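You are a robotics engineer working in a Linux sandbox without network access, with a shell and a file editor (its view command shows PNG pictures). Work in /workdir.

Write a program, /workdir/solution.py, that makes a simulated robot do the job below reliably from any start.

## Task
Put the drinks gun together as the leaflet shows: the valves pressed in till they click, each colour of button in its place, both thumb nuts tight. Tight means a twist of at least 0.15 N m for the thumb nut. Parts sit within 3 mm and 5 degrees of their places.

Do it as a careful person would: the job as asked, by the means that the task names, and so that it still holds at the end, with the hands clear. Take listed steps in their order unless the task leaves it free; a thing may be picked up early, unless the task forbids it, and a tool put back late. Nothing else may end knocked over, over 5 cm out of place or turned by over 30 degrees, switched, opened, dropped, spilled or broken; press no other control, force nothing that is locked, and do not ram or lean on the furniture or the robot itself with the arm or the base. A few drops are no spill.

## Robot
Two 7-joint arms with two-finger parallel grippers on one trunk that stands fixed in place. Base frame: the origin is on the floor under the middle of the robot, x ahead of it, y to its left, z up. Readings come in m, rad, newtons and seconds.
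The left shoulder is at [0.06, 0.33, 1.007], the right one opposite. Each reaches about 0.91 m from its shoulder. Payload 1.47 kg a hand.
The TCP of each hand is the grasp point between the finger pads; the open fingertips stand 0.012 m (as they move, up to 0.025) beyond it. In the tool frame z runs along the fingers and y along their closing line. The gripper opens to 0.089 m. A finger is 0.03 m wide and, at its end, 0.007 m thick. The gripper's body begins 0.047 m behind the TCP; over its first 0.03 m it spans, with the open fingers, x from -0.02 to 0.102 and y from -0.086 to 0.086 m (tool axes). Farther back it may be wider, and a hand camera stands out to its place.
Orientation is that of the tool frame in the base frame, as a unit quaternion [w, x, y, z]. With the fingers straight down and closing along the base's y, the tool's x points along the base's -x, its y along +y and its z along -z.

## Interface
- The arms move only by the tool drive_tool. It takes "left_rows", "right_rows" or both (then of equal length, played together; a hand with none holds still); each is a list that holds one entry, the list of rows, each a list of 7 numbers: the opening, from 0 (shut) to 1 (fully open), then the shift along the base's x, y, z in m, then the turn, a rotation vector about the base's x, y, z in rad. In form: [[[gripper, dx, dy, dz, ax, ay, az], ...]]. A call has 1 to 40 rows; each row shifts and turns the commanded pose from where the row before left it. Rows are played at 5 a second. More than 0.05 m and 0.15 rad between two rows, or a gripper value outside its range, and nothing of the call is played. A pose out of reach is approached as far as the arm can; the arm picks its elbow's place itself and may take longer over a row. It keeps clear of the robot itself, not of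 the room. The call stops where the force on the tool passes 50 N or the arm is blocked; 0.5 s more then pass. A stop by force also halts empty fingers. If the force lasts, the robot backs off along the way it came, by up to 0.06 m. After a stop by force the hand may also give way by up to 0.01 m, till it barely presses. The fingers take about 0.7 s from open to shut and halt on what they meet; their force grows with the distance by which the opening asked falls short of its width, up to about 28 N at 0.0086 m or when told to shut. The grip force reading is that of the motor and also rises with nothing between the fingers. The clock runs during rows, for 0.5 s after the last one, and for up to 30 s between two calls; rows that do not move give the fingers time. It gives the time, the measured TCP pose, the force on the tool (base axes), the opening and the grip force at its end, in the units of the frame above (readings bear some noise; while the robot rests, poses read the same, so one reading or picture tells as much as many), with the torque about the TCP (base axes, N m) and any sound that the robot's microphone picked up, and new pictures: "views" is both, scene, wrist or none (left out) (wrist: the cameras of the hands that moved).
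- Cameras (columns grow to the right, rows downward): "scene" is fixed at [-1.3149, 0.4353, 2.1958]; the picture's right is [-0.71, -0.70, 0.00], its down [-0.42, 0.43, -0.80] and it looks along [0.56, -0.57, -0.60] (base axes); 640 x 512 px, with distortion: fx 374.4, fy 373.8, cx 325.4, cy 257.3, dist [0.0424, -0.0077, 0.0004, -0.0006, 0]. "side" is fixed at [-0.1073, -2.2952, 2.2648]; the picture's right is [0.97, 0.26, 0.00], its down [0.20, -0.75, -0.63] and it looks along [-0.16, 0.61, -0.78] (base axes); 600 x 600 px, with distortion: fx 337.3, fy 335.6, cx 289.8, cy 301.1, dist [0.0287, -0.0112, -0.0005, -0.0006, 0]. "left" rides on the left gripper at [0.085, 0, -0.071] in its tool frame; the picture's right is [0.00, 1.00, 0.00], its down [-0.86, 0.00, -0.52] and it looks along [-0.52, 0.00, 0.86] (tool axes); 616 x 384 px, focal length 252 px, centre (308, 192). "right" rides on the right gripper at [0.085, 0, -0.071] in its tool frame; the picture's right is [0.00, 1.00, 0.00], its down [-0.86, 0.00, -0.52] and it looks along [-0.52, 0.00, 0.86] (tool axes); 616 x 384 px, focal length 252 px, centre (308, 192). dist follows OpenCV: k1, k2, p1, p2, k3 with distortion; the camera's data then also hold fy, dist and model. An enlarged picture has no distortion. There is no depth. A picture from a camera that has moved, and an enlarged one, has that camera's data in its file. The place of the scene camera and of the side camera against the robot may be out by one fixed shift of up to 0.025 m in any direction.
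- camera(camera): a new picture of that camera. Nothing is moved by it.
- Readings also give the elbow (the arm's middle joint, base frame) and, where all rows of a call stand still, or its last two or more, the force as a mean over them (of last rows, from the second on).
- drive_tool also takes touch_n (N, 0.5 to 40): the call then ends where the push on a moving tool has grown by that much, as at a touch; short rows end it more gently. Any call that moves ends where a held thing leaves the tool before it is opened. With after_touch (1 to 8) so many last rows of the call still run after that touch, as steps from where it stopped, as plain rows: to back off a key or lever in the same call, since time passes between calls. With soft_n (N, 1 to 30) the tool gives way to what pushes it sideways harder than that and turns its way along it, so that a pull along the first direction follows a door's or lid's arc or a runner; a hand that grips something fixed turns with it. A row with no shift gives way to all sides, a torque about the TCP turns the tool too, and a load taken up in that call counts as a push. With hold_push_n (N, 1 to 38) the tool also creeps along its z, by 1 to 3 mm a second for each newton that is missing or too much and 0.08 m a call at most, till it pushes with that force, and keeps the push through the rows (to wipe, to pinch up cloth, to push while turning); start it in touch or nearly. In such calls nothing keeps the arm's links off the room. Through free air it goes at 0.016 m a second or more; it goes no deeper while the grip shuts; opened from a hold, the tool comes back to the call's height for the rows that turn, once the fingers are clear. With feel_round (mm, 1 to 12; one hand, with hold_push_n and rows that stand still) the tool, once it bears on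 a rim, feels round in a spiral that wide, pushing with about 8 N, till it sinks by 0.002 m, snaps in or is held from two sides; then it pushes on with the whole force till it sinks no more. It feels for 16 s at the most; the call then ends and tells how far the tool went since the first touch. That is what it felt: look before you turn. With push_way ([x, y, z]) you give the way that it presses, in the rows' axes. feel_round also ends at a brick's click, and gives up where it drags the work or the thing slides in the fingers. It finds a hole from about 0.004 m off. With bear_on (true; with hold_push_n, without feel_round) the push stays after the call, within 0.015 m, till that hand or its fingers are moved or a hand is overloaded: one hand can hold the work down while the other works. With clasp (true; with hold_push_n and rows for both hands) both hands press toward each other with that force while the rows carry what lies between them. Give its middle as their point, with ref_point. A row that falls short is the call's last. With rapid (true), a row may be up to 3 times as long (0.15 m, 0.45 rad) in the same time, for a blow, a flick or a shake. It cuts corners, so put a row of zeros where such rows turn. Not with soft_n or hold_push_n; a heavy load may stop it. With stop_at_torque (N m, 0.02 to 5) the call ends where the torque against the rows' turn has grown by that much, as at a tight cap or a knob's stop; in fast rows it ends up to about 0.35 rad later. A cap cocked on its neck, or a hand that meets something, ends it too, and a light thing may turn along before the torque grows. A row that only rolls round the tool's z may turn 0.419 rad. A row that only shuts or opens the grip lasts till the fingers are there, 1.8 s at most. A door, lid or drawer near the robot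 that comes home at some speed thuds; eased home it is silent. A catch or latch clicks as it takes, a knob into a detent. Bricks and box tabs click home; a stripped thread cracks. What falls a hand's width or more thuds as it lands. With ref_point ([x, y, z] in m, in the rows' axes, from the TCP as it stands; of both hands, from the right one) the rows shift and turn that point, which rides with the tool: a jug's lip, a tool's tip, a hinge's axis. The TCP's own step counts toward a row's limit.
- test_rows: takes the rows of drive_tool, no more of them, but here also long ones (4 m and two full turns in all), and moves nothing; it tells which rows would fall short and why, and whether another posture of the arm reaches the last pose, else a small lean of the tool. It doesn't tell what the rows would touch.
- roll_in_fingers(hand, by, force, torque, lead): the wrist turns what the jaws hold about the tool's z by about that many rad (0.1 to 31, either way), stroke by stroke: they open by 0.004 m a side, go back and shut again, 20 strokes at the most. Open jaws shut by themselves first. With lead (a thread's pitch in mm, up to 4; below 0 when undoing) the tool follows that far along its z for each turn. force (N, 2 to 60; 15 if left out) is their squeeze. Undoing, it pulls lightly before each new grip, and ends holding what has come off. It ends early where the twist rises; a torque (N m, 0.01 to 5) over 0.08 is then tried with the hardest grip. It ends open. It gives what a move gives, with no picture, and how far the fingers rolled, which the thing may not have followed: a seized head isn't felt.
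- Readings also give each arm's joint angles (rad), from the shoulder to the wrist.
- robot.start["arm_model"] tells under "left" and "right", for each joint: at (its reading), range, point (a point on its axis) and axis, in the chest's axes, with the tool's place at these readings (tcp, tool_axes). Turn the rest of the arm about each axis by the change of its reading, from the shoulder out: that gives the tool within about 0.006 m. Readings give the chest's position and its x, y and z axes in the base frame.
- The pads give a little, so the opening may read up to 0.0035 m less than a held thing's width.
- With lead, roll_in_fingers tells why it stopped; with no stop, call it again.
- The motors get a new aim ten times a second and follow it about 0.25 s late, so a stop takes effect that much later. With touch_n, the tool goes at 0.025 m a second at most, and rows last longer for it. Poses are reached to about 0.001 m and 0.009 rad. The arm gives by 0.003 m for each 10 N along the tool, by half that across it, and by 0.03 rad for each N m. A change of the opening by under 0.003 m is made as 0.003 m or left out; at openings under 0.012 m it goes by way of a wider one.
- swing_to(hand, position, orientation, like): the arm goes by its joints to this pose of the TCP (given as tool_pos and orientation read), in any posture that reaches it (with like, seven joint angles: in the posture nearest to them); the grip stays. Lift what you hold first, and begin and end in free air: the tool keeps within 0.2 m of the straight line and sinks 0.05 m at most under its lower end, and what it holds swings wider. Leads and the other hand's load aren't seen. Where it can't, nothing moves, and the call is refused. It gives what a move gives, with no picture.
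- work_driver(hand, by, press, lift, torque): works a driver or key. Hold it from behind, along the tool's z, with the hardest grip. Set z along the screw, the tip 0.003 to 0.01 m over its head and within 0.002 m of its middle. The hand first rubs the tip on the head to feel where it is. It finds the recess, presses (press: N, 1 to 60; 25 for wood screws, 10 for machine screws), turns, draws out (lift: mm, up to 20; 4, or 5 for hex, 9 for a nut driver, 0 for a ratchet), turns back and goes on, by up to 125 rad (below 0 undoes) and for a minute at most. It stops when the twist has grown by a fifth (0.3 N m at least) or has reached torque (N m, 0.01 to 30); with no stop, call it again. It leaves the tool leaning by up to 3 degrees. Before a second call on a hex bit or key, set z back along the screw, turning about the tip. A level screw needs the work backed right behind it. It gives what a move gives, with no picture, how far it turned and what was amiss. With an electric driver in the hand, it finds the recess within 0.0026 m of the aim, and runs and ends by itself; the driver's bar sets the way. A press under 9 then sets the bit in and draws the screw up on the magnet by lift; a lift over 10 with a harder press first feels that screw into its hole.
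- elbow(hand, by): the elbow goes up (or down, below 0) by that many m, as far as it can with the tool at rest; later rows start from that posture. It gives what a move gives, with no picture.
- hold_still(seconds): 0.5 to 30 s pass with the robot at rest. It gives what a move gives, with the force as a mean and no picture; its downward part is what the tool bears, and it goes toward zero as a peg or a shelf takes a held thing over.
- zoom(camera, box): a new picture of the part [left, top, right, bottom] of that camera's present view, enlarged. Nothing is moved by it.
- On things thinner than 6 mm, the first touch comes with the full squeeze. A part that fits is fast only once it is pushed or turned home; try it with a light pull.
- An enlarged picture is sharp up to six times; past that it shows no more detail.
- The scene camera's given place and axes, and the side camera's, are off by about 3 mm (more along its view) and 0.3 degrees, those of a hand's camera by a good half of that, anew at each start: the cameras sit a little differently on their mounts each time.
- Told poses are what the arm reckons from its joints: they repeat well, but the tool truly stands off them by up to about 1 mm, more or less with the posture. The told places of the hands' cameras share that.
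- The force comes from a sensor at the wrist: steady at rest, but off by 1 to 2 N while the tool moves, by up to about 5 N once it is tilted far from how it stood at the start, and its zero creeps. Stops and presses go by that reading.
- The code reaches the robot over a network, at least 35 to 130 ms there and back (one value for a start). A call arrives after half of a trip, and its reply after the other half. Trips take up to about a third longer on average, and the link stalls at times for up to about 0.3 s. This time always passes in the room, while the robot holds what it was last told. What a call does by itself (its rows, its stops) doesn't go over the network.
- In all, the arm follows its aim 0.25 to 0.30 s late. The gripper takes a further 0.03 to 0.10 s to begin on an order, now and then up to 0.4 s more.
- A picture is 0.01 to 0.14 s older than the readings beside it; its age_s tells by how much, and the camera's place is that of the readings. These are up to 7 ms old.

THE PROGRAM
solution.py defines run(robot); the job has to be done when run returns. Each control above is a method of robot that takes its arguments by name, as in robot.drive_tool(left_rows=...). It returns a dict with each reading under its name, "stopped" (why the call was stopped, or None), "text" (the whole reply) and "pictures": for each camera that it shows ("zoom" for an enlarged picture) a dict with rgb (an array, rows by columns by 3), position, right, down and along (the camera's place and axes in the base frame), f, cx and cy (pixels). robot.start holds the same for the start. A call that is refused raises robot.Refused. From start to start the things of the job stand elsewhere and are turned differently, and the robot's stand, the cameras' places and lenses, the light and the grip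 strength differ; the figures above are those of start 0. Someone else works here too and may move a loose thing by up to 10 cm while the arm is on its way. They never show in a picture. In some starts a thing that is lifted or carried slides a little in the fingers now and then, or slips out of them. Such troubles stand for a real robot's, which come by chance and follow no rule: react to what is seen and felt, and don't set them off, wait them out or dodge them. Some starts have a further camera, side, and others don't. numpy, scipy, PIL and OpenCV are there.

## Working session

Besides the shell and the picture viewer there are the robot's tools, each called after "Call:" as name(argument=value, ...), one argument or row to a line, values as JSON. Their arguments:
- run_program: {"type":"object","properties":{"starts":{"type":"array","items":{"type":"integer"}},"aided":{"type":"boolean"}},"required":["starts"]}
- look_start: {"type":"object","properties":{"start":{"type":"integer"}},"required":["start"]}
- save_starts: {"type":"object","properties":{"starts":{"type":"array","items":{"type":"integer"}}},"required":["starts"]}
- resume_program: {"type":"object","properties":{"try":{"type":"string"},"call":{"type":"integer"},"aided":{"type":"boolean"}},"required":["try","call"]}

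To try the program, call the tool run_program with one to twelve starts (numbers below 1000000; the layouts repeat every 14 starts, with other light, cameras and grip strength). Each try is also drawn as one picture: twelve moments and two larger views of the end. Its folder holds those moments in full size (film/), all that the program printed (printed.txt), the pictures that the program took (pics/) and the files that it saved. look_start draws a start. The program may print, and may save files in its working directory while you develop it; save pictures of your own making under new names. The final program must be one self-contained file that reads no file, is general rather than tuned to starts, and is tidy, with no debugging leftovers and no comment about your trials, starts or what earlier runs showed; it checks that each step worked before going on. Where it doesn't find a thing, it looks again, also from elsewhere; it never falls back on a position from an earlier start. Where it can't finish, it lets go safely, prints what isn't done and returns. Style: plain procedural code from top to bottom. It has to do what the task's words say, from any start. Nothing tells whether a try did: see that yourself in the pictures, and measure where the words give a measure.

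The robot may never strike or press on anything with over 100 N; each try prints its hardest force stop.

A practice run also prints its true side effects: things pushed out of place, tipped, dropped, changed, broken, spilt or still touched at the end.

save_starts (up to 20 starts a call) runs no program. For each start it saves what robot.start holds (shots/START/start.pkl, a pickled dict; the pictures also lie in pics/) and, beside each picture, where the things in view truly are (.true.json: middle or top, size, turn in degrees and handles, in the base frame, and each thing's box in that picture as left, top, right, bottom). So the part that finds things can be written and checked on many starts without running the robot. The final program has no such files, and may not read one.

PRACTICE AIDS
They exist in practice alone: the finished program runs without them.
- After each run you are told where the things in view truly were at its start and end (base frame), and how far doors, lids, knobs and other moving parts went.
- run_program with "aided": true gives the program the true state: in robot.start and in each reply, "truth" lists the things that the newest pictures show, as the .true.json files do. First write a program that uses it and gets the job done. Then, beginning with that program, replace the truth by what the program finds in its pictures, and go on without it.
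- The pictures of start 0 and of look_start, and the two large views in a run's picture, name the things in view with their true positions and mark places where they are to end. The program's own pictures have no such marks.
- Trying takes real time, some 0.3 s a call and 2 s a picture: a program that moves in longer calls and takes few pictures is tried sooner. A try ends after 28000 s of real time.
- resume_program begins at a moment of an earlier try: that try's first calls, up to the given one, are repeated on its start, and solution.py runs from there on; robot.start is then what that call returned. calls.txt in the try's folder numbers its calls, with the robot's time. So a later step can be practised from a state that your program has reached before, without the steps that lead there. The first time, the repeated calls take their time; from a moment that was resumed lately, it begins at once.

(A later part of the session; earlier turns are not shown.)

```bash
cd /workdir && ls && wc -l src/*.py && cat src/a_head.py src/b_vis.py src/c_models.py
```

```text
L
build.py
data
dev.py
devhooks.py
geo.py
lib0.py
mont.py
pics
runs
shots
show.py
solution.py
src
src_old
start0
t1.py
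t10.py
t2.py
t3.py
t4.py
t5.py
t6.py
t7.py
t8.py
t9.py
x1.py
x10.py
x2.py
x3.py
x4.py
x5.py
x6.py
x7.py
x8.py
x9.py
xlib.py
  114 src/a_head.py
  126 src/b_vis.py
  270 src/c_models.py
  163 src/d_motion.py
  168 src/e_plan.py
  116 src/f_search.py
  218 src/g_handle.py
  189 src/h_job.py
 1364 total
"""Put the drinks gun together: valves, retainer plate, buttons, face plate, thumb nuts.

The hands work leaning forward with the camera on the upper side, so that it looks
straight down. Every part is measured just before it is taken, again in the fingers,
and once more in its place. Lengths are in metres, angles in radians.
"""
import itertools

import cv2
import numpy as np
from scipy.ndimage import maximum_filter
from scipy.spatial.transform import Rotation

MM = 0.001
UP = np.array([0.0, 0.0, 1.0])
HANDS = ("left", "right")

# The hand and its camera, in the tool frame.
FULL_OPENING = 0.0887
CAMERA_PLACE = np.array([0.085, 0.0, -0.071])
CAMERA_AXES = np.array([[0.0, 1.0, 0.0], [-0.8563, 0.0, -0.5164], [-0.5164, 0.0, 0.8563]])
JOINT_STIFFNESS = np.array([1150.0, 1150, 770, 770, 770, 615, 615])
TOOL_GIVE = np.array([0.15, 0.15, 0.3]) * MM
EASY_POSTURE = np.array([0.0, -0.3, 0.0, 2.1, 0.0, 1.0, 0.0])

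# The kit. Round parts are stacks of (radius, bottom, top). The gun's frame has its origin in
# the middle of its top face, x from the handle to the far stud and y to the left.
USUAL_TABLE_HEIGHT = 0.73
GUN_HEIGHT = 73.5 * MM
GUN_BLOCKS = np.array([[0, 63, 28, 0], [60, 10, 35, -10], [-60, 10, 35, -10], [-118, 56, 18, 0],
                       [-191, 17, 12, -3], [-48, 119, 41, -65]]) * MM  # middle x, half length, half width, top
STACKS = {"valve": np.array([[7.0, 0, 16], [5.0, 16, 31]]) * MM,
          "button": np.array([[9.5, 0, 1.5], [8.0, 1.5, 17]]) * MM,
          "nut": np.array([[6.7, 0, 11], [11.5, 11, 22]]) * MM}
PLATES = {"retainer": {"thickness": 5 * MM, "hole": 5.9 * MM},
          "face plate": {"thickness": 10 * MM, "hole": 9.0 * MM}}
PLATE_HALF = np.array([62.0, 27.0]) * MM
REST_HEIGHT = 12 * MM
VALVE_IN_RACK = 4 * MM
BORES = np.array([[x, y, 0.0] for x in (25, 0, -25) for y in (12.5, -12.5)]) * MM
LEAFLET_COLOURS = ("red", "yellow", "green", "orange", "white", "blue")
PART_COLOURS = {"valve": ("white",), "button": LEAFLET_COLOURS, "nut": ("yellow", "orange")}
STUDS = np.array([[51.0, 0, 0], [-51.0, 0, 0]]) * MM
STUD_HEIGHT = 25 * MM
SEAT_HEIGHTS = {"valve": -15.5 * MM, "retainer": 0.0, "button": 7 * MM, "face plate": 5 * MM, "nut": 15.5 * MM}

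# How each part is held: how high over its foot the pads' lowest corners lie and how far behind
# its middle, its width there, and the openings for taking it and for letting it go.
GRIPS = {kind: dict(zip(("height", "behind", "width", "take", "release"), np.array(values) * MM))
         for kind, values in {"valve": (18.5, 2, 10, 24, 14), "button": (8, 1, 16, 29, 20),
                              "nut": (12, 1, 23, 36, 29), "retainer": (-3, 4, 54, 62, 60),
                              "face plate": (-2, 4, 54, 62, 60)}.items()}

# How each part goes in, as heights over its seat: where it first meets the gun, how far down the
# fingers take it, where it counts as far enough in, and the pushes (N) that it may need on the way.
ENTRIES = {kind: dict(zip(("rim", "deepest", "enough"), np.array(heights) * MM), pushes=pushes)
           for kind, heights, pushes in (("valve", (15.5, 7, 12.5), (8, 13, 17, 20)),
                                         ("retainer", (25, 4, 11), (2, 4)),
                                         ("button", (8.5, 0, 4), (7, 12, 17)),
                                         ("face plate", (20, 0, 5), (3, 5)),
                                         ("nut", (9.5, 5.8, 7.5), (3, 6)))}
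NUT_STROKE = 0.8

state = {}


class Trouble(Exception):
    """A step did not work out; the caller looks again and tries anew."""


# ---------------------------------------------------------------- geometry

def turn(vector):
    return Rotation.from_rotvec(vector).as_matrix()


def about_z(angle):
    return turn(UP * angle)


def heading(yaw):
    return np.array([np.cos(yaw), np.sin(yaw), 0.0])


def yaw_of(axes):
    return np.arctan2(axes[1, 0], axes[0, 0])


def wrap(angle, period=2 * np.pi):
    return (angle + period / 2) % period - period / 2


def unit(vectors):
    return vectors / np.linalg.norm(vectors, axis=-1, keepdims=True)


def raised(pose, height):
    return pose[0] + height * UP, pose[1]


def on_gun(points):
    """Points of the gun's frame in the base frame."""
    return state["gun"][0] + np.asarray(points) @ state["gun"][1].T


def table_height():
    return state["gun"][0][2] - GUN_HEIGHT


def leaning(yaw, tilt, roll=0.0):
    """Tool axes: fingers down, their tips swung forward along yaw by tilt, the camera on top."""
    z = np.sin(tilt) * heading(yaw) - np.cos(tilt) * UP
    x = np.cos(tilt) * heading(yaw) + np.sin(tilt) * UP
    return turn(roll * heading(yaw)) @ np.column_stack([x, np.cross(z, x), z])


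# ---------------------------------------------------------------- pictures

def prepared(raw, hand):
    """A hand camera's picture with the tool's pose and the camera's corrected place."""
    axes = np.array([raw["right"], raw["down"], raw["along"]], float)
    tool = Rotation.from_matrix(axes.T @ CAMERA_AXES).as_matrix()
    tcp = np.array(raw["position"]) - tool @ state["told_mount"][hand]
    return {"rgb": np.asarray(raw["rgb"], np.float32), "axes": axes, "f": raw["f"],
            "centre": np.array([raw["cx"], raw["cy"]]) - 0.5, "tool": tool, "tcp": tcp,
            "eye": tcp + tool @ state["mount"][hand]}


def project(pic, points):
    seen = (points - pic["eye"]) @ pic["axes"].T
    return pic["centre"] + pic["f"] * seen[..., :2] / np.maximum(seen[..., 2:], 1e-3)


def on_level(pic, pixel, z):
    """The point at height z that is seen at a pixel."""
    ray = np.append((np.asarray(pixel) - pic["centre"]) / pic["f"], 1.0) @ pic["axes"]
    return pic["eye"] + ray * (z - pic["eye"][2]) / ray[2]


def sample(image, pixels):
    """Image values at an array of pixel places; zero outside the image."""
    flat = pixels.reshape(-1, 2).astype(np.float32)
    padded = np.resize(flat, (-(-len(flat) // 1024) * 1024, 2)).reshape(-1, 1024, 2)
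    values = cv2.remap(image, padded, None, cv2.INTER_LINEAR)
    values = values.reshape((-1,) + image.shape[2:])[:len(flat)]
    return values.reshape(pixels.shape[:-1] + image.shape[2:])


def edge_tensor(rgb, blur):
    """Products of the relative colour gradients, in units of a just clear edge."""
    smooth = cv2.GaussianBlur(rgb, (0, 0), blur)
    window = 2 * int(3 * blur) + 3
    level = cv2.dilate(smooth.mean(axis=2), np.ones((window, window), np.uint8))
    level = cv2.blur(level, (window, window))[..., None] + np.float32(10)
    gx = cv2.Sobel(smooth, cv2.CV_32F, 1, 0, ksize=1) / level
    gy = cv2.Sobel(smooth, cv2.CV_32F, 0, 1, ksize=1) / level
    tensor = np.dstack([(gx * gx).sum(2), (gx * gy).sum(2), (gy * gy).sum(2)])
    energy = tensor[..., 0] + tensor[..., 2]
    grain = np.sqrt(np.percentile(energy[energy > 0], 35)) if energy.any() else 0.0
    return tensor / np.float32(2.0 * grain + 0.05 / blur) ** 2


def edge_support(pic, points, tangents, blur):
    """How strongly the picture shows an edge at each model point, from 0 to 1."""
    if ("edges", blur) not in pic:
        pic["edges", blur] = edge_tensor(pic["rgb"], blur)
    pixels = project(pic, points)
    t = project(pic, points + 1e-4 * tangents) - pixels
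    t /= np.linalg.norm(t, axis=-1, keepdims=True) + 1e-12
    j = sample(pic["edges", blur], pixels)
    across = j[..., 0] * t[..., 1] ** 2 - 2 * j[..., 1] * t[..., 0] * t[..., 1] + j[..., 2] * t[..., 0] ** 2
    along = j[..., 0] + j[..., 2] - across
    strength = np.sqrt(np.maximum(across - 3 * along, 0.0))
    return strength / (strength + 1.0)


def line(a, b, count):
    a, b = np.array(a, float), np.array(b, float)
    return np.hstack([np.linspace(a, b, count), np.tile(unit(b - a), (count, 1))])


def circle(x, y, z, radius, count=36):
    a = np.arange(count) * 2 * np.pi / count
    zero = np.zeros(count)
    return np.column_stack([x + radius * np.cos(a), y + radius * np.sin(a), z + zero,
                            -np.sin(a), np.cos(a), zero])


def moved(model, place, axes):
    return np.hstack([model[:, :3] @ axes.T + place, model[:, 3:] @ axes.T])


def fit_edges(pic, model, pivot, freedoms, step=0.5 * MM):
    """Move an edge model (rows of point and tangent) till it lies on the picture's edges.

    freedoms: (shift direction, turn axis, range) each, one of the two being zero.
    Gives the shift, the turn about pivot and the edges' mean support.
    """
    arms, tangents = model[:, :3] - pivot, model[:, 3:]
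    shifts = np.array([f[0] for f in freedoms], float)
    spins = np.array([f[1] for f in freedoms], float)
    limits = np.array([f[2] for f in freedoms])
    motion = shifts[:, None] + np.cross(spins[:, None], arms[None])
    rays = unit(model[:, :3] - pic["eye"])
    steps = step / np.linalg.norm(np.cross(motion, rays[None]), axis=2).max(axis=1).clip(1e-3)
    pixel = (pivot - pic["eye"]) @ pic["axes"][2] / pic["f"]

    def scores(trials, blur):
        rotations = Rotation.from_rotvec(trials @ spins).as_matrix().transpose(0, 2, 1)
        points = arms @ rotations + (pivot + trials @ shifts)[:, None]
        return edge_support(pic, points, tangents @ rotations, blur).mean(axis=1)

    coarse = float(np.clip(round(0.6 * step / pixel, 1), 1.0, 5.0))
    fine = float(np.clip(round(0.12 * MM / pixel, 1), 1.0, 2.0))
    grid = np.array(list(itertools.product(*[np.linspace(-r, r, 2 * int(np.ceil(r / s)) + 1)
                                             for r, s in zip(limits, steps)])))
    values = np.concatenate([scores(part, coarse) for part in np.array_split(grid, 1 + len(grid) // 1500)])
    best, best_value, tried = None, -1.0, []
    for start in grid[np.argsort(-values)[:200]]:
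        if len(tried) == 4:
            break
        if any(np.abs((start - other) / steps).max() < 1.5 for other in tried):
            continue
        tried.append(start)
        around = np.array(list(itertools.product((-1.0, 0.0, 1.0), repeat=len(freedoms)))) * steps
        for scale in (0.6, 0.4, 0.3, 0.2, 0.15, 0.1, 0.07, 0.05, 0.03):
            trials = np.clip(start + scale * around, -limits - steps, limits + steps)
            local = scores(trials, fine)
            start = trials[np.argmax(local)]
        if local.max() > best_value:
            best, best_value = start, float(local.max())
    return best @ shifts, turn(best @ spins), best_value


def slide(direction, limit):
    return direction, np.zeros(3), limit


def spin(axis, limit):
    return np.zeros(3), axis, limit


# ---------------------------------------------------------------- edge models

def rectangle(half, z, count=24):
    corners = [(half[0] * a, half[1] * b, z) for a, b in ((1, 1), (1, -1), (-1, -1), (-1, 1))]
    return np.vstack([line(a, b, count)[1:-1] for a, b in zip(corners, corners[1:] + corners[:1])])


def finger_model():
    """The edges of the fully open fingers in the tool frame."""
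    edges = []
    for side in (1, -1):
        y, back = side * FULL_OPENING / 2, side * (FULL_OPENING / 2 + 7.5 * MM)
        edges += [line([-0.011, y, 0.011], [0.011, y, 0.011], 30),
                  line([-0.01435, y, 0.008], [-0.01435, y, -0.02], 30),
                  line([0.01435, y, 0.008], [0.01435, y, -0.02], 20),
                  line([0.015, back, 0.006], [0.015, back, -0.018], 20)]
    return np.vstack(edges)


def work_model():
    """The edges of the gun, as far as it is built, that show from above and have no play."""
    built = [kind for kind, _ in state["built"]]
    edges = [] if "retainer" in built else [rectangle((62.5 * MM, 27.5 * MM), 0.0)]
    for index, (x, y, _) in enumerate(BORES):
        kind = "button" if index < built.count("button") else "valve" if index < built.count("valve") else None
        if kind:
            radius, _, top = STACKS[kind][-1] + [0, 0, SEAT_HEIGHTS[kind]]
            edges += [circle(x, y, top, radius - MM, 24), circle(x, y, top - MM, radius, 24)]
        else:
            edges += [circle(x, y, 0.0, 8.2 * MM, 24), circle(x, y, -MM, 7.2 * MM, 24)]
    return np.vstack(edges)


def plate_model(name):
    """The top edges of a plate, from the middle of its underside."""
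    top, radius = PLATES[name]["thickness"], PLATES[name]["hole"]
    return np.vstack([circle(x, y, top, radius, 24) for x, y, _ in BORES]
                     + [circle(x, y, top, 3.8 * MM, 14) for x, y, _ in STUDS] + [rectangle(PLATE_HALF, top)])


def sight_lines(points, eye, length=0.09):
    return points[:, None] + unit(eye - points)[:, None] * np.arange(0.7 * MM, length, 0.7 * MM)[:, None]


def round_model(kind, eye, place, axes):
    """The edges of a round part that can be seen from eye."""
    stack = STACKS[kind]
    eye = (eye - place) @ axes
    edges = [circle(0, 0, stack[-1, 2], stack[-1, 0] - MM)]
    for radius, bottom, top in stack:
        rim = top - MM if top - bottom > 3 * MM else top
        edges += [circle(0, 0, rim, radius, 48), circle(0, 0, bottom, radius)]
        off_axis = np.hypot(eye[0], eye[1])
        count = int((rim - bottom) * off_axis / np.linalg.norm(eye) / (0.7 * MM))
        if count > 1 and off_axis > radius:
            for side in (1, -1):
                foot = radius * heading(np.arctan2(eye[1], eye[0]) + side * np.arccos(radius / off_axis))
                edges.append(line(foot + bottom * UP, foot + rim * UP, count))
    edges = np.vstack(edges)
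    sight = sight_lines(edges[:, :3], eye)
    hidden = np.zeros(len(edges), bool)
    for radius, bottom, top in stack:
        inside = np.hypot(sight[..., 0], sight[..., 1]) < radius - 0.2 * MM
        hidden |= (inside & (sight[..., 2] > bottom) & (sight[..., 2] < top - MM)).any(axis=1)
    return moved(edges[~hidden], place, axes)


def part_model(kind, eye, place, axes):
    return moved(plate_model(kind), place, axes) if kind in PLATES else round_model(kind, eye, place, axes)


def part_height(kind):
    return PLATES[kind]["thickness"] if kind in PLATES else STACKS[kind][-1, 2]


def fingertip(opening):
    """How far the fingertips stand beyond the TCP: the fingers swing on 55 mm links."""
    return np.sqrt(0.055 ** 2 - (opening / 2 - 0.0089) ** 2) - 0.030


def corner_pose(point, yaw, tilt, opening, roll=0.0):
    """The tool's pose with the middle between the pads' lowest corners at point."""
    axes = leaning(yaw, tilt, roll)
    return point - axes @ [-0.015 if tilt >= 0 else 0.015, 0, fingertip(opening)], axes


def behind_fingers(pic, points, filled):
    sight = (sight_lines(points, pic["eye"], 0.3) - pic["tcp"]) @ pic["tool"]
    out = np.abs(sight[..., 1]) - pic["opening"] / 2
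    back = fingertip(pic["opening"]) - sight[..., 2]
    thickness = np.interp(back, [0, 0.006, 0.03, 0.06], [0.009, 0.014, 0.018, 0.05])
    solid = (filled | (out > -0.6 * MM)) & (out < thickness)
    return (solid & (np.abs(sight[..., 0]) < 0.016) & (back > -MM)).any(axis=1)


def in_view(pic, model, filled=False):
    """The part of a model that is in the picture and not behind the fingers, or what fills them."""
    pixels = project(pic, model[:, :3])
    inside = ((pixels > 3) & (pixels < np.array(pic["rgb"].shape[1::-1]) - 3)).all(axis=1)
    return model[inside & ~behind_fingers(pic, model[:, :3], filled)]


# ---------------------------------------------------------------- finding things

def plan_view(pic, z, cell=0.8 * MM, reach=0.4):
    """The picture laid out on the level z: a map of colours and the base x, y of its corner."""
    height, width = pic["rgb"].shape[:2]
    below = on_level(pic, (width / 2, height / 2), z)[:2]
    frame = [on_level(pic, (u, v), z)[:2] for u in (0, width) for v in (0, height)]
    low = np.maximum(np.min(frame, axis=0), below - reach)
    high = np.minimum(np.max(frame, axis=0), below + reach)
    xs, ys = np.meshgrid(np.arange(low[0], high[0], cell), np.arange(low[1], high[1], cell))
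    pixels = project(pic, np.dstack([xs, ys, np.full(xs.shape, z)])).astype(np.float32)
    return {"rgb": cv2.remap(pic["rgb"], pixels, None, cv2.INTER_LINEAR), "corner": low, "cell": cell, "z": z}


def ring_map(view, radius):
    """For each place of a plan view, how well a circle of this radius is drawn round it."""
    if "lines" not in view:
        tensor = edge_tensor(view["rgb"], 1.0)
        energy = tensor[..., 0] + tensor[..., 2] + np.float32(1e-6)
        weight = np.sqrt(energy) / (np.sqrt(energy) + 1) / energy
        view["lines"] = (tensor[..., 0] - tensor[..., 2]) * weight, 2 * tensor[..., 1] * weight
    r = radius / view["cell"]
    y, x = np.mgrid[-int(r) - 3:int(r) + 4, -int(r) - 3:int(r) + 4]
    band = np.exp(-0.5 * ((np.hypot(x, y) - r) / 0.8) ** 2)
    band /= band.sum()
    angle = 2 * np.arctan2(y, x)
    return (cv2.filter2D(view["lines"][0], -1, (band * np.cos(angle)).astype(np.float32))
            + cv2.filter2D(view["lines"][1], -1, (band * np.sin(angle)).astype(np.float32)))


def peaks(view, score, least, most=150):
    rows, columns = np.nonzero((score == maximum_filter(score, 9)) & (score > least))
    order = np.argsort(-score[rows, columns])[:most]
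    places = view["corner"] + view["cell"] * np.column_stack([columns, rows])[order]
    return np.column_stack([places, np.full(len(places), view["z"])]), score[rows, columns][order]


def hole_patterns(pic, z, radius):
    """Places and yaws, best first, at which the six-hole pattern shows on the level z."""
    view = plan_view(pic, z)
    rings = ring_map(view, radius)
    seeds, _ = peaks(view, rings, 0.15)
    rings = cv2.dilate(rings, np.ones((3, 3), np.uint8))
    yaws = np.radians(np.arange(0, 360, 2.0))
    turns = Rotation.from_rotvec(yaws[:, None] * UP).as_matrix().transpose(0, 2, 1)
    found = []
    for seed in seeds:
        holes = seed + (BORES - BORES[2]) @ turns
        values = sample(rings, (holes[..., :2] - view["corner"]) / view["cell"])
        values = 0.5 * values.mean(axis=1) + 0.5 * np.sort(values, axis=1)[:, 1]
        best = np.argmax(values)
        found.append((float(values[best]), holes[best].mean(axis=0), yaws[best]))
    return sorted((f for f in found if f[0] > 0.2), key=lambda f: -f[0])[:6]


def colours_at(pic, points):
    """The colours at some points, with the table's grey as (1, 1, 1)."""
    if "grey" not in pic:
        pixels = pic["rgb"][::4, ::4].reshape(-1, 3)
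        top = pixels.max(axis=1)
        dull = pixels[(top - pixels.min(axis=1) < 0.25 * top) & (top > 0.6 * np.median(top)) & (top < 245)]
        pic["grey"] = np.median(dull if len(dull) > 50 else pixels, axis=0) + 1
    return sample(pic["rgb"], project(pic, points)) / pic["grey"]


def disc(place, radius):
    return np.vstack([circle(*place, share * radius, 20)[:, :3] for share in (0.35, 0.6, 0.8, 1.0)])


def colour_name(pic, points):
    hue, saturation, value = cv2.cvtColor(np.float32([colours_at(pic, points)]), cv2.COLOR_RGB2HSV)[0].T
    vivid = saturation >= np.median(saturation)
    if np.median(saturation[vivid]) < 0.27:
        return "white" if np.percentile(value, 70) > 1.12 else "grey"
    mean_hue = np.degrees(np.angle(np.exp(1j * np.radians(hue[vivid])).mean())) % 360
    return ("red", "orange", "yellow", "green", "blue", "red")[np.searchsorted([10, 32, 75, 180, 290], mean_hue)]


def colour_of(pic, kind, place):
    """The colour of an upright round part's top."""
    radius, _, top = STACKS[kind][-1]
    return colour_name(pic, disc(place + top * UP, radius - 1.5 * MM))


def evenness(pic, kind, place):
    """The share of the rim of an upright round part's top that is of one colour."""
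    radius, _, top = STACKS[kind][-1]
    rim = colours_at(pic, circle(*(place + top * UP), radius - 1.3 * MM, 40)[:, :3])
    usual = np.median(rim, axis=0)
    return np.mean(np.linalg.norm(rim - usual, axis=1) < 0.22 * np.linalg.norm(usual))


def label_yaw(pic, place, near):
    """Which way is up on a button's label: of the two readings, the one nearer to this yaw."""
    grid = np.mgrid[-26:27, -26:27].reshape(2, -1).T * 0.25 * MM
    grid = grid[np.hypot(*grid.T) < 6.5 * MM]
    shade = colours_at(pic, place + np.column_stack([grid, np.full(len(grid), part_height("button"))])).sum(axis=1)
    ink = np.abs(shade - np.median(shade[np.hypot(*grid.T) > 5.5 * MM]))
    ink = (ink - 0.25 * ink.max()).clip(0)
    along = np.angle(ink @ (grid[:, 0] + 1j * grid[:, 1]) ** 2) / 2
    return near + wrap(along + np.pi / 2 - near, np.pi)


def fit_part(pic, kind, place, axes, freedoms, step=0.5 * MM):
    """Fit a part's edges near a pose. Gives the new pose and the edges' support."""
    model = in_view(pic, part_model(kind, pic["eye"], place, axes))
    if len(model) < 30:
        return (place, axes), 0.0
    shift, rotation, support = fit_edges(pic, model, place, freedoms, step)
    return (place + shift, rotation @ axes), support


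def level_slides(limit):
    return [slide(axis, limit) for axis in np.eye(3)[:2]]


def in_kit_area(place):
    x, y, _ = (place - state["gun"][0]) @ state["gun"][1]
    return -0.31 < x < 0.11 and abs(y) < 0.33


def racks_in(pic):
    """The blue valve rack, as a block, if all of it shows."""
    view = plan_view(pic, table_height() + REST_HEIGHT)
    red, _, blue = cv2.GaussianBlur(view["rgb"], (0, 0), 1.0).transpose(2, 0, 1)
    outlines = cv2.findContours(np.uint8(blue > 1.45 * red + 4), cv2.RETR_EXTERNAL, cv2.CHAIN_APPROX_SIMPLE)[0]
    racks = []
    for middle, size, angle in map(cv2.minAreaRect, outlines):
        place, half = view["corner"] + view["cell"] * np.array(middle), view["cell"] * np.array(size) / 2
        if min(half) > 0.025 and max(half) < 0.08:
            racks.append(block(place, np.radians(angle), half, view["z"]))
    return racks


def plates_in(pic):
    found = []
    for kind, plate in PLATES.items():
        level = table_height() + REST_HEIGHT
        for _, place, yaw in hole_patterns(pic, level + plate["thickness"], plate["hole"])[:2]:
            start = np.append(place[:2], level), about_z(yaw)
            freedoms = level_slides(2 * MM) + [slide(UP, 6 * MM), spin(UP, 0.04)]
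            fitted, support = fit_part(pic, kind, *start, freedoms, step=1.2 * MM)
            if support > 0.6 and in_kit_area(place):
                found.append({"kind": kind, "name": kind, "pose": fitted, "support": support})
    return found


def round_parts_in(pic):
    """The valves, buttons and nuts that stand upright on the table or in the rack."""
    found = []
    for kind, stack in STACKS.items():
        level = table_height() + (VALVE_IN_RACK if kind == "valve" else 0.0)
        view = plan_view(pic, level + stack[-1, 2] - MM)
        for place in peaks(view, ring_map(view, stack[-1, 0] - 0.3 * MM), 0.18, 24)[0]:
            place[2] = level
            colour = colour_of(pic, kind, place)
            if colour not in PART_COLOURS[kind] or not in_kit_area(place):
                continue
            (place, axes), support = fit_part(pic, kind, place, np.eye(3), level_slides(1.5 * MM))
            if support < 0.53 or evenness(pic, kind, place) < 0.6:
                continue
            if kind == "button":
                axes = about_z(label_yaw(pic, place, yaw_of(state["gun"][1])))
            name = f"{colour} button" if kind == "button" else kind
            found.append({"kind": kind, "name": name, "pose": (place, axes), "support": support})
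    return found
```

```bash
cd /workdir && cat src/d_motion.py src/e_plan.py
```

```text
# ---------------------------------------------------------------- moving and looking

def call(control, **arguments):
    try:
        reply = getattr(state["robot"], control)(**arguments)
    except state["robot"].Refused as refusal:
        raise Trouble(f"{control} was refused: {refusal}") from refusal
    if "left_tool_pos" in reply:
        state["reading"] = reply
    trace(control, arguments, reply)  #DEV
    return reply


def reading(hand, name):
    return np.array(state["reading"][f"{hand}_{name}"])


def pose(hand):
    return reading(hand, "tool_pos"), Rotation.from_quat(np.roll(reading(hand, "orientation"), -1)).as_matrix()


def row(hand, shift=(0, 0, 0), rotation=(0, 0, 0)):
    return [float(v) for v in (np.clip(state["jaws"][hand] / FULL_OPENING, 0, 1), *shift, *rotation)]


def rows_through(hand, poses, pace, turn_pace=0.12):
    rows = []
    for (p0, a0), (p1, a1) in zip([state["aim"][hand]] + list(poses), poses):
        rotation = Rotation.from_matrix(a1 @ a0.T).as_rotvec()
        count = int(max(1, np.ceil(np.linalg.norm(p1 - p0) / pace), np.ceil(np.linalg.norm(rotation) / turn_pace)))
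        rows += [row(hand, (p1 - p0) / count, rotation / count)] * count
    return rows


def play(hand, rows, **options):
    """Play rows and keep count of the commanded pose, which is finer than the motors' steps."""
    track = [state["aim"][hand]]
    reply = call("drive_tool", **{f"{hand}_rows": [rows]}, **options)
    for step in np.repeat(np.array(rows) / 10, 10, axis=0):
        track.append((track[-1][0] + step[1:4], turn(step[4:]) @ track[-1][1]))
    place, axes = pose(hand)
    if "on the row's line" in reply["text"]:
        track.append(min(track, key=lambda p: np.linalg.norm(p[0] - place) + 0.01 * np.linalg.norm(p[1] - axes)))
    elif reply["stopped"] or "out of reach" in reply["text"]:
        track.append((place, axes))
    state["aim"][hand] = track[-1]
    if "left the tool" in (reply["stopped"] or ""):
        raise Trouble("the part slipped out of the fingers")
    return reply


def go(hand, *poses, pace=0.04, settle=0, **options):
    """Move through poses. Gives why the move was stopped, or None."""
    rows = rows_through(hand, poses, pace) + [row(hand)] * settle
    for first in range(0, len(rows), 40):
        stopped = play(hand, rows[first:first + 40], **options)["stopped"]
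        if stopped:
            return stopped
    return None


def move(hand, *poses, **options):
    """Move through free air."""
    stopped = go(hand, *poses, **options)
    if stopped or np.linalg.norm(pose(hand)[0] - poses[-1][0]) > 8 * MM:
        raise Trouble(f"the {hand} hand did not get where it was sent ({stopped or 'out of reach'})")


def settle_at(hand, target):
    """Go to a pose in free air and correct what the motors' coarse steps leave over."""
    move(hand, target, pace=0.01, settle=1)
    miss = (target[0] - pose(hand)[0]) * [1, 1, 0]
    if np.linalg.norm(miss) > 0.7 * MM:
        play(hand, [row(hand, 0.6 * miss), row(hand)])


def lift(hand, height, pace=0.01):
    move(hand, raised(state["aim"][hand], height), pace=pace)


def feel_down(hand, depth, touch=3.0, pace=1.5 * MM):
    """Sink straight down till the hand touches something. Gives whether it did."""
    state["rest_force"][hand] = reading(hand, "contact_force")
    return bool(go(hand, raised(state["aim"][hand], -depth), pace=pace, touch_n=touch))


def set_jaws(hand, opening):
    state["jaws"][hand] = opening
    play(hand, [row(hand)])
    return float(reading(hand, "opening"))


def give(hand):
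    """How the tool's pose yields to a force and a torque on it, as a 6 x 6 matrix."""
    model = state["arm_model"][hand]
    axes, origin, joints = np.array(state["reading"]["chest axes"]).T, np.zeros(3), []
    for point, axis, start, angle in zip(model["point"], model["axis"], model["at"], reading(hand, "joint angles")):
        point, axis = axes @ point + origin, axes @ unit(np.array(axis))
        joints.append((point, axis))
        step = turn(axis * (angle - start))
        axes, origin = step @ axes, step @ (origin - point) + point
    tcp = axes @ model["tcp"] + origin
    jacobian = np.array([[*np.cross(axis, tcp - point), *axis] for point, axis in joints]).T
    matrix = jacobian / JOINT_STIFFNESS @ jacobian.T
    tool = pose(hand)[1]
    matrix[:3, :3] += tool * TOOL_GIVE @ tool.T
    return matrix


def force(hand):
    return reading(hand, "contact_force") - state["rest_force"][hand]


def bear_down(hand, push):
    """Lean on what the hand touches with this force, straight down. Gives the reply."""
    step = give(hand)[:, :3] @ (force(hand) - push * UP)
    return play(hand, [row(hand, step[:3] / 2, step[3:] / 2)] * 2 + [row(hand)] * 2)


def look(hand, point=None, span=None):
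    """A picture from a hand; with a point, enlarged so that it is about span high there."""
    if point is None:
        raw = call("camera", camera=hand)["pictures"][hand]
    else:
        place, axes = pose(hand)
        seen = CAMERA_AXES @ ((point - place) @ axes - state["mount"][hand])
        centre, f = state["lens"][hand]
        half = centre * np.clip(f * span / (2 * centre[1] * max(seen[2], 0.02)), 1 / 6, 1)
        middle = np.clip(centre + f * seen[:2] / max(seen[2], 0.02), half, 2 * centre - half)
        box = [float(v) for v in (*(middle - half), *(middle + half))]
        raw = call("zoom", camera=hand, box=box)["pictures"]["zoom"]
    pic = prepared(raw, hand)
    pic["opening"] = float(reading(hand, "opening"))
    keep(pic)  #DEV
    return pic


def calibrate_camera(hand):
    """Find how the camera sits on its mount from the outline of the open fingers."""
    pic = look(hand, pose(hand)[0], 0.075)
    shift, _, support = fit_edges(pic, moved(finger_model(), pic["tcp"], pic["tool"]), pic["tcp"],
                                  [slide(axis, 6 * MM) for axis in pic["tool"].T], step=0.8 * MM)
    if support > 0.55:
        state["mount"][hand] = state["mount"][hand] - shift @ pic["tool"]
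        state["calibrated"].add(hand)
    log("mount", hand, state["mount"][hand] / MM, support)  #DEV


def begin(robot):
    state.clear()
    state.update(robot=robot, reading=robot.start, arm_model=robot.start["arm_model"], calibrated=set(),
                 rest_force={}, aim={}, jaws={}, told_mount={}, mount={}, lens={}, shoulder={},
                 working=None, held=None, gun=None, seen_from=None, built=[], loose=[], fixtures={})
    for hand in HANDS:
        raw = robot.start["pictures"][hand]
        axes = np.array([raw["right"], raw["down"], raw["along"]]).T @ CAMERA_AXES
        state["told_mount"][hand] = state["mount"][hand] = (raw["position"] - pose(hand)[0]) @ axes
        state["lens"][hand] = np.array([raw["cx"], raw["cy"]]), raw["f"]
        state["jaws"][hand], state["aim"][hand] = FULL_OPENING, pose(hand)
        state["shoulder"][hand] = robot.start["chest position"] + (
            np.array(robot.start["arm_model"][hand]["point"][0]) @ robot.start["chest axes"])


# ---------------------------------------------------------------- room and reach

def hand_points(opening):
    """Points on the hand's outline, in the tool frame."""
    tip, points = fingertip(opening), []
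    outline = [(x, 0.0) for x in np.arange(-15, 16, 3.0)] + [(x, b) for x in (-15, 15) for b in np.arange(3, 76, 4.0)]
    for x, back in outline:
        thickness = np.interp(back, [0, 6, 30, 45, 61, 76], [7.5, 12, 16, 34, 42, 38])
        points += [(x * MM, side * (opening / 2 + out * MM), tip - back * MM)
                   for side in (1, -1) for out in (0, thickness / 2, thickness)]
    points += [(x, y, z) for x in np.linspace(-0.02, 0.102, 9) for y in (-0.035, 0, 0.035) for z in (-0.047, -0.1)]
    rings = [circle(0, 0, z, radius, 16)[:, :3] for radius, z in ((0.04, -0.085), (0.05, -0.13), (0.052, -0.19))]
    return np.vstack([points] + rings)


def load_points():
    """Points on the held part's outline, in the tool frame."""
    kind, (place, axes) = state["held"]["kind"], state["held"]["in_hand"]
    if kind in PLATES:
        outline = np.vstack([rectangle(PLATE_HALF * share, 0.0) for share in (1.0, 0.6, 0.2)])
    else:
        outline = np.vstack([circle(0, 0, z, radius, 16) for radius, *ends in STACKS[kind] for z in ends])
    return moved(outline, place, axes)[:, :3]


def block(place, yaw, half, top, radius=0.0):
    """An obstacle that stands on the table: a box with its upright edges rounded by radius."""
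    return [place[0], place[1], yaw, half[0], half[1], radius, top]


def part_blocks(kind, place, axes):
    if kind in PLATES:
        return [block(place, yaw_of(axes), PLATE_HALF, place[2] + part_height(kind))]
    lean = np.hypot(*axes[:2, 2])
    return [block(place + axes[:, 2] * (bottom + top) / 2, np.arctan2(axes[1, 2], axes[0, 2]),
                  (lean * (top - bottom) / 2, 0), place[2] + max(axes[2, 2] * bottom, axes[2, 2] * top) + lean * radius,
                  radius) for radius, bottom, top in STACKS[kind]]


def obstacles(without=None):
    """The table with all that is known to stand on it, but for one loose part."""
    if state["gun"] is None:
        return np.array([block((0, 0), 0, (9, 9), USUAL_TABLE_HEIGHT + 0.12)])
    (_, _, level), axes = state["gun"]
    blocks = [block((0, 0), 0, (9, 9), table_height())] + sum(state["fixtures"].values(), [])
    blocks += [block(on_gun([x, 0, 0]), yaw_of(axes), half, level + top) for x, *half, top in GUN_BLOCKS]
    blocks += [block(stud, 0, (0, 0), level + STUD_HEIGHT, 3 * MM) for stud in on_gun(STUDS)]
    for kind, seat in state["built"]:
        blocks += part_blocks(kind, on_gun(seat), axes)
    for part in state["loose"]:
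        if part is not without:
            blocks += part_blocks(part["kind"], *part["pose"])
    return np.array(blocks)


def surroundings():
    """What stands round the kit is not mapped, so the hands had better stay high there."""
    return np.array([block(on_gun([x, y, 0]), yaw_of(state["gun"][1]), (0.3, 0.3), table_height() + 0.08)
                     for x, y in ((0.1, 0.57), (0.1, -0.57), (0.4, 0))])


def gaps(points, blocks):
    """How far each point is from each block; below zero inside it."""
    x, y, yaw, half_x, half_y, radius, top = blocks.T
    dx, dy = points[:, :1] - x, points[:, 1:2] - y
    along = np.abs(dx * np.cos(yaw) + dy * np.sin(yaw)) - half_x
    across = np.abs(dy * np.cos(yaw) - dx * np.sin(yaw)) - half_y
    beside = np.hypot(along.clip(0), across.clip(0)) + np.maximum(along, across).clip(None, 0) - radius
    above = points[:, 2:] - top
    return np.hypot(beside.clip(0), above.clip(0)) + np.maximum(beside, above).clip(None, 0)


def room(points, target, blocks):
    """The least gap between the blocks and points that ride with the tool."""
    return gaps(target[0] + points @ target[1].T, blocks).min()


def bearing(hand, place):
    offset = place - state["shoulder"][hand]
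    return np.arctan2(offset[1], offset[0])


def reach_cost(hand, target):
    """How awkward a pose is for an arm: stretched, folded or twisted. Infinite if out of reach."""
    wrist = target[0] - 0.247 * target[1][:, 2] - state["shoulder"][hand]
    along = wrist @ target[1][:, 2]
    distance = np.hypot(along, np.sqrt(wrist @ wrist - along ** 2) - 0.076)
    twist = wrap(yaw_of(target[1]) - bearing(hand, target[0]))
    if not 0.13 < distance < 0.637 or abs(twist) > 1.6:
        return np.inf
    return max(0, (distance - 0.61) / 0.02, (0.2 - distance) / 0.03) ** 2 + 0.7 * twist ** 2


def pose_cost(hand, target, points, blocks):
    """How awkward it is to come straight down to a pose; infinite if it can't be done."""
    cost = max(reach_cost(hand, target), reach_cost(hand, raised(target, 0.05)))
    gap = room(points, target, blocks) if np.isfinite(cost) else 0.0
    if gap < 0.2 * MM:
        return np.inf
    outside = np.clip(-room(points, target, surroundings()) / (3 * MM), 0, 8)
    return cost + max(0, 2.5 - gap / (2 * MM)) ** 2 + outside


def reachable(hand, poses):
    reply = call("test_rows", **{f"{hand}_rows": [rows_through(hand, poses, 0.2, 0.6)]})
    return "every row is in reach" in reply["text"]


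def between(a, b, share):
    return a[0] + share * (b[0] - a[0]), turn(share * Rotation.from_matrix(b[1] @ a[1].T).as_rotvec()) @ a[1]


def swing(hand, target):
    """Go by the joints to a pose, with the elbow up and the wrist in the middle of its range."""
    like = EASY_POSTURE.copy()
    like[0] = bearing(hand, target[0]) * state["arm_model"][hand]["axis"][0][2]
    call("swing_to", hand=hand, position=[float(v) for v in target[0]], like=[float(v) for v in like],
         orientation=[float(v) for v in np.roll(Rotation.from_matrix(target[1]).as_quat(), 1)])
    state["aim"][hand] = pose(hand)


def travel(hand, goal):
    """Go to a pose by the lowest simple path on which the hand and its load clear everything."""
    start, blocks, held = state["aim"][hand], obstacles(), state["held"]
    if state["gun"] is not None:
        blocks = np.vstack([blocks, surroundings()])
    points = hand_points(state["jaws"][hand])
    if held:
        points = np.vstack([hand_points(GRIPS[held["kind"]]["width"]), load_points()])
    needed = min(18 * MM, 0.9 * room(points, start, blocks), 0.9 * room(points, goal, blocks))

    def via(share, level):
        place, axes = between(start, goal, share)
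        return np.append(place[:2], level), axes

    low = max(start[0][2], goal[0][2])
    high = max(low, blocks[:, -1].max() + 0.085)
    paths = [[goal]] + [[via(share, low), goal] for share in (0.7, 0.4, 0.0)]
    paths += [[via(a, level), via(b, level), goal] for level in (low, (low + high) / 2, high)
              for a, b in ((0.3, 0.7), (0.0, 0.7), (0.3, 1.0), (0.0, 1.0))]
    for path in paths:
        steps = [between(a, b, share) for a, b in zip([start] + path, path)
                 for share in np.linspace(0, 1, 3 + int(np.linalg.norm(b[0] - a[0]) / 0.012))]
        if all(room(points, step, blocks) >= needed for step in steps):
            break
    if not reachable(hand, path):
        go(hand, via(0.0, high + 0.04))
        swing(hand, via(1.0, high + 0.04))
        path = [goal]
    move(hand, *path, pace=0.03 if held else 0.04, settle=2)


def park(hand):
    """Take a hand up and back beside the trunk."""
    state["jaws"][hand] = FULL_OPENING
    shoulder, (place, axes) = state["shoulder"][hand], state["aim"][hand]
    if place[2] < shoulder[2] - 0.05:
        go(hand, (np.append(place[:2], shoulder[2] - 0.05), axes))
    swing(hand, (shoulder + [0.3, 0.15 * shoulder[1], 0.03], leaning(0, 0.5)))


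def use(hand):
    """One hand works at a time; the other one waits out of its way."""
    if state["working"] not in (None, hand):
        park(state["working"])
    state["working"] = hand
```

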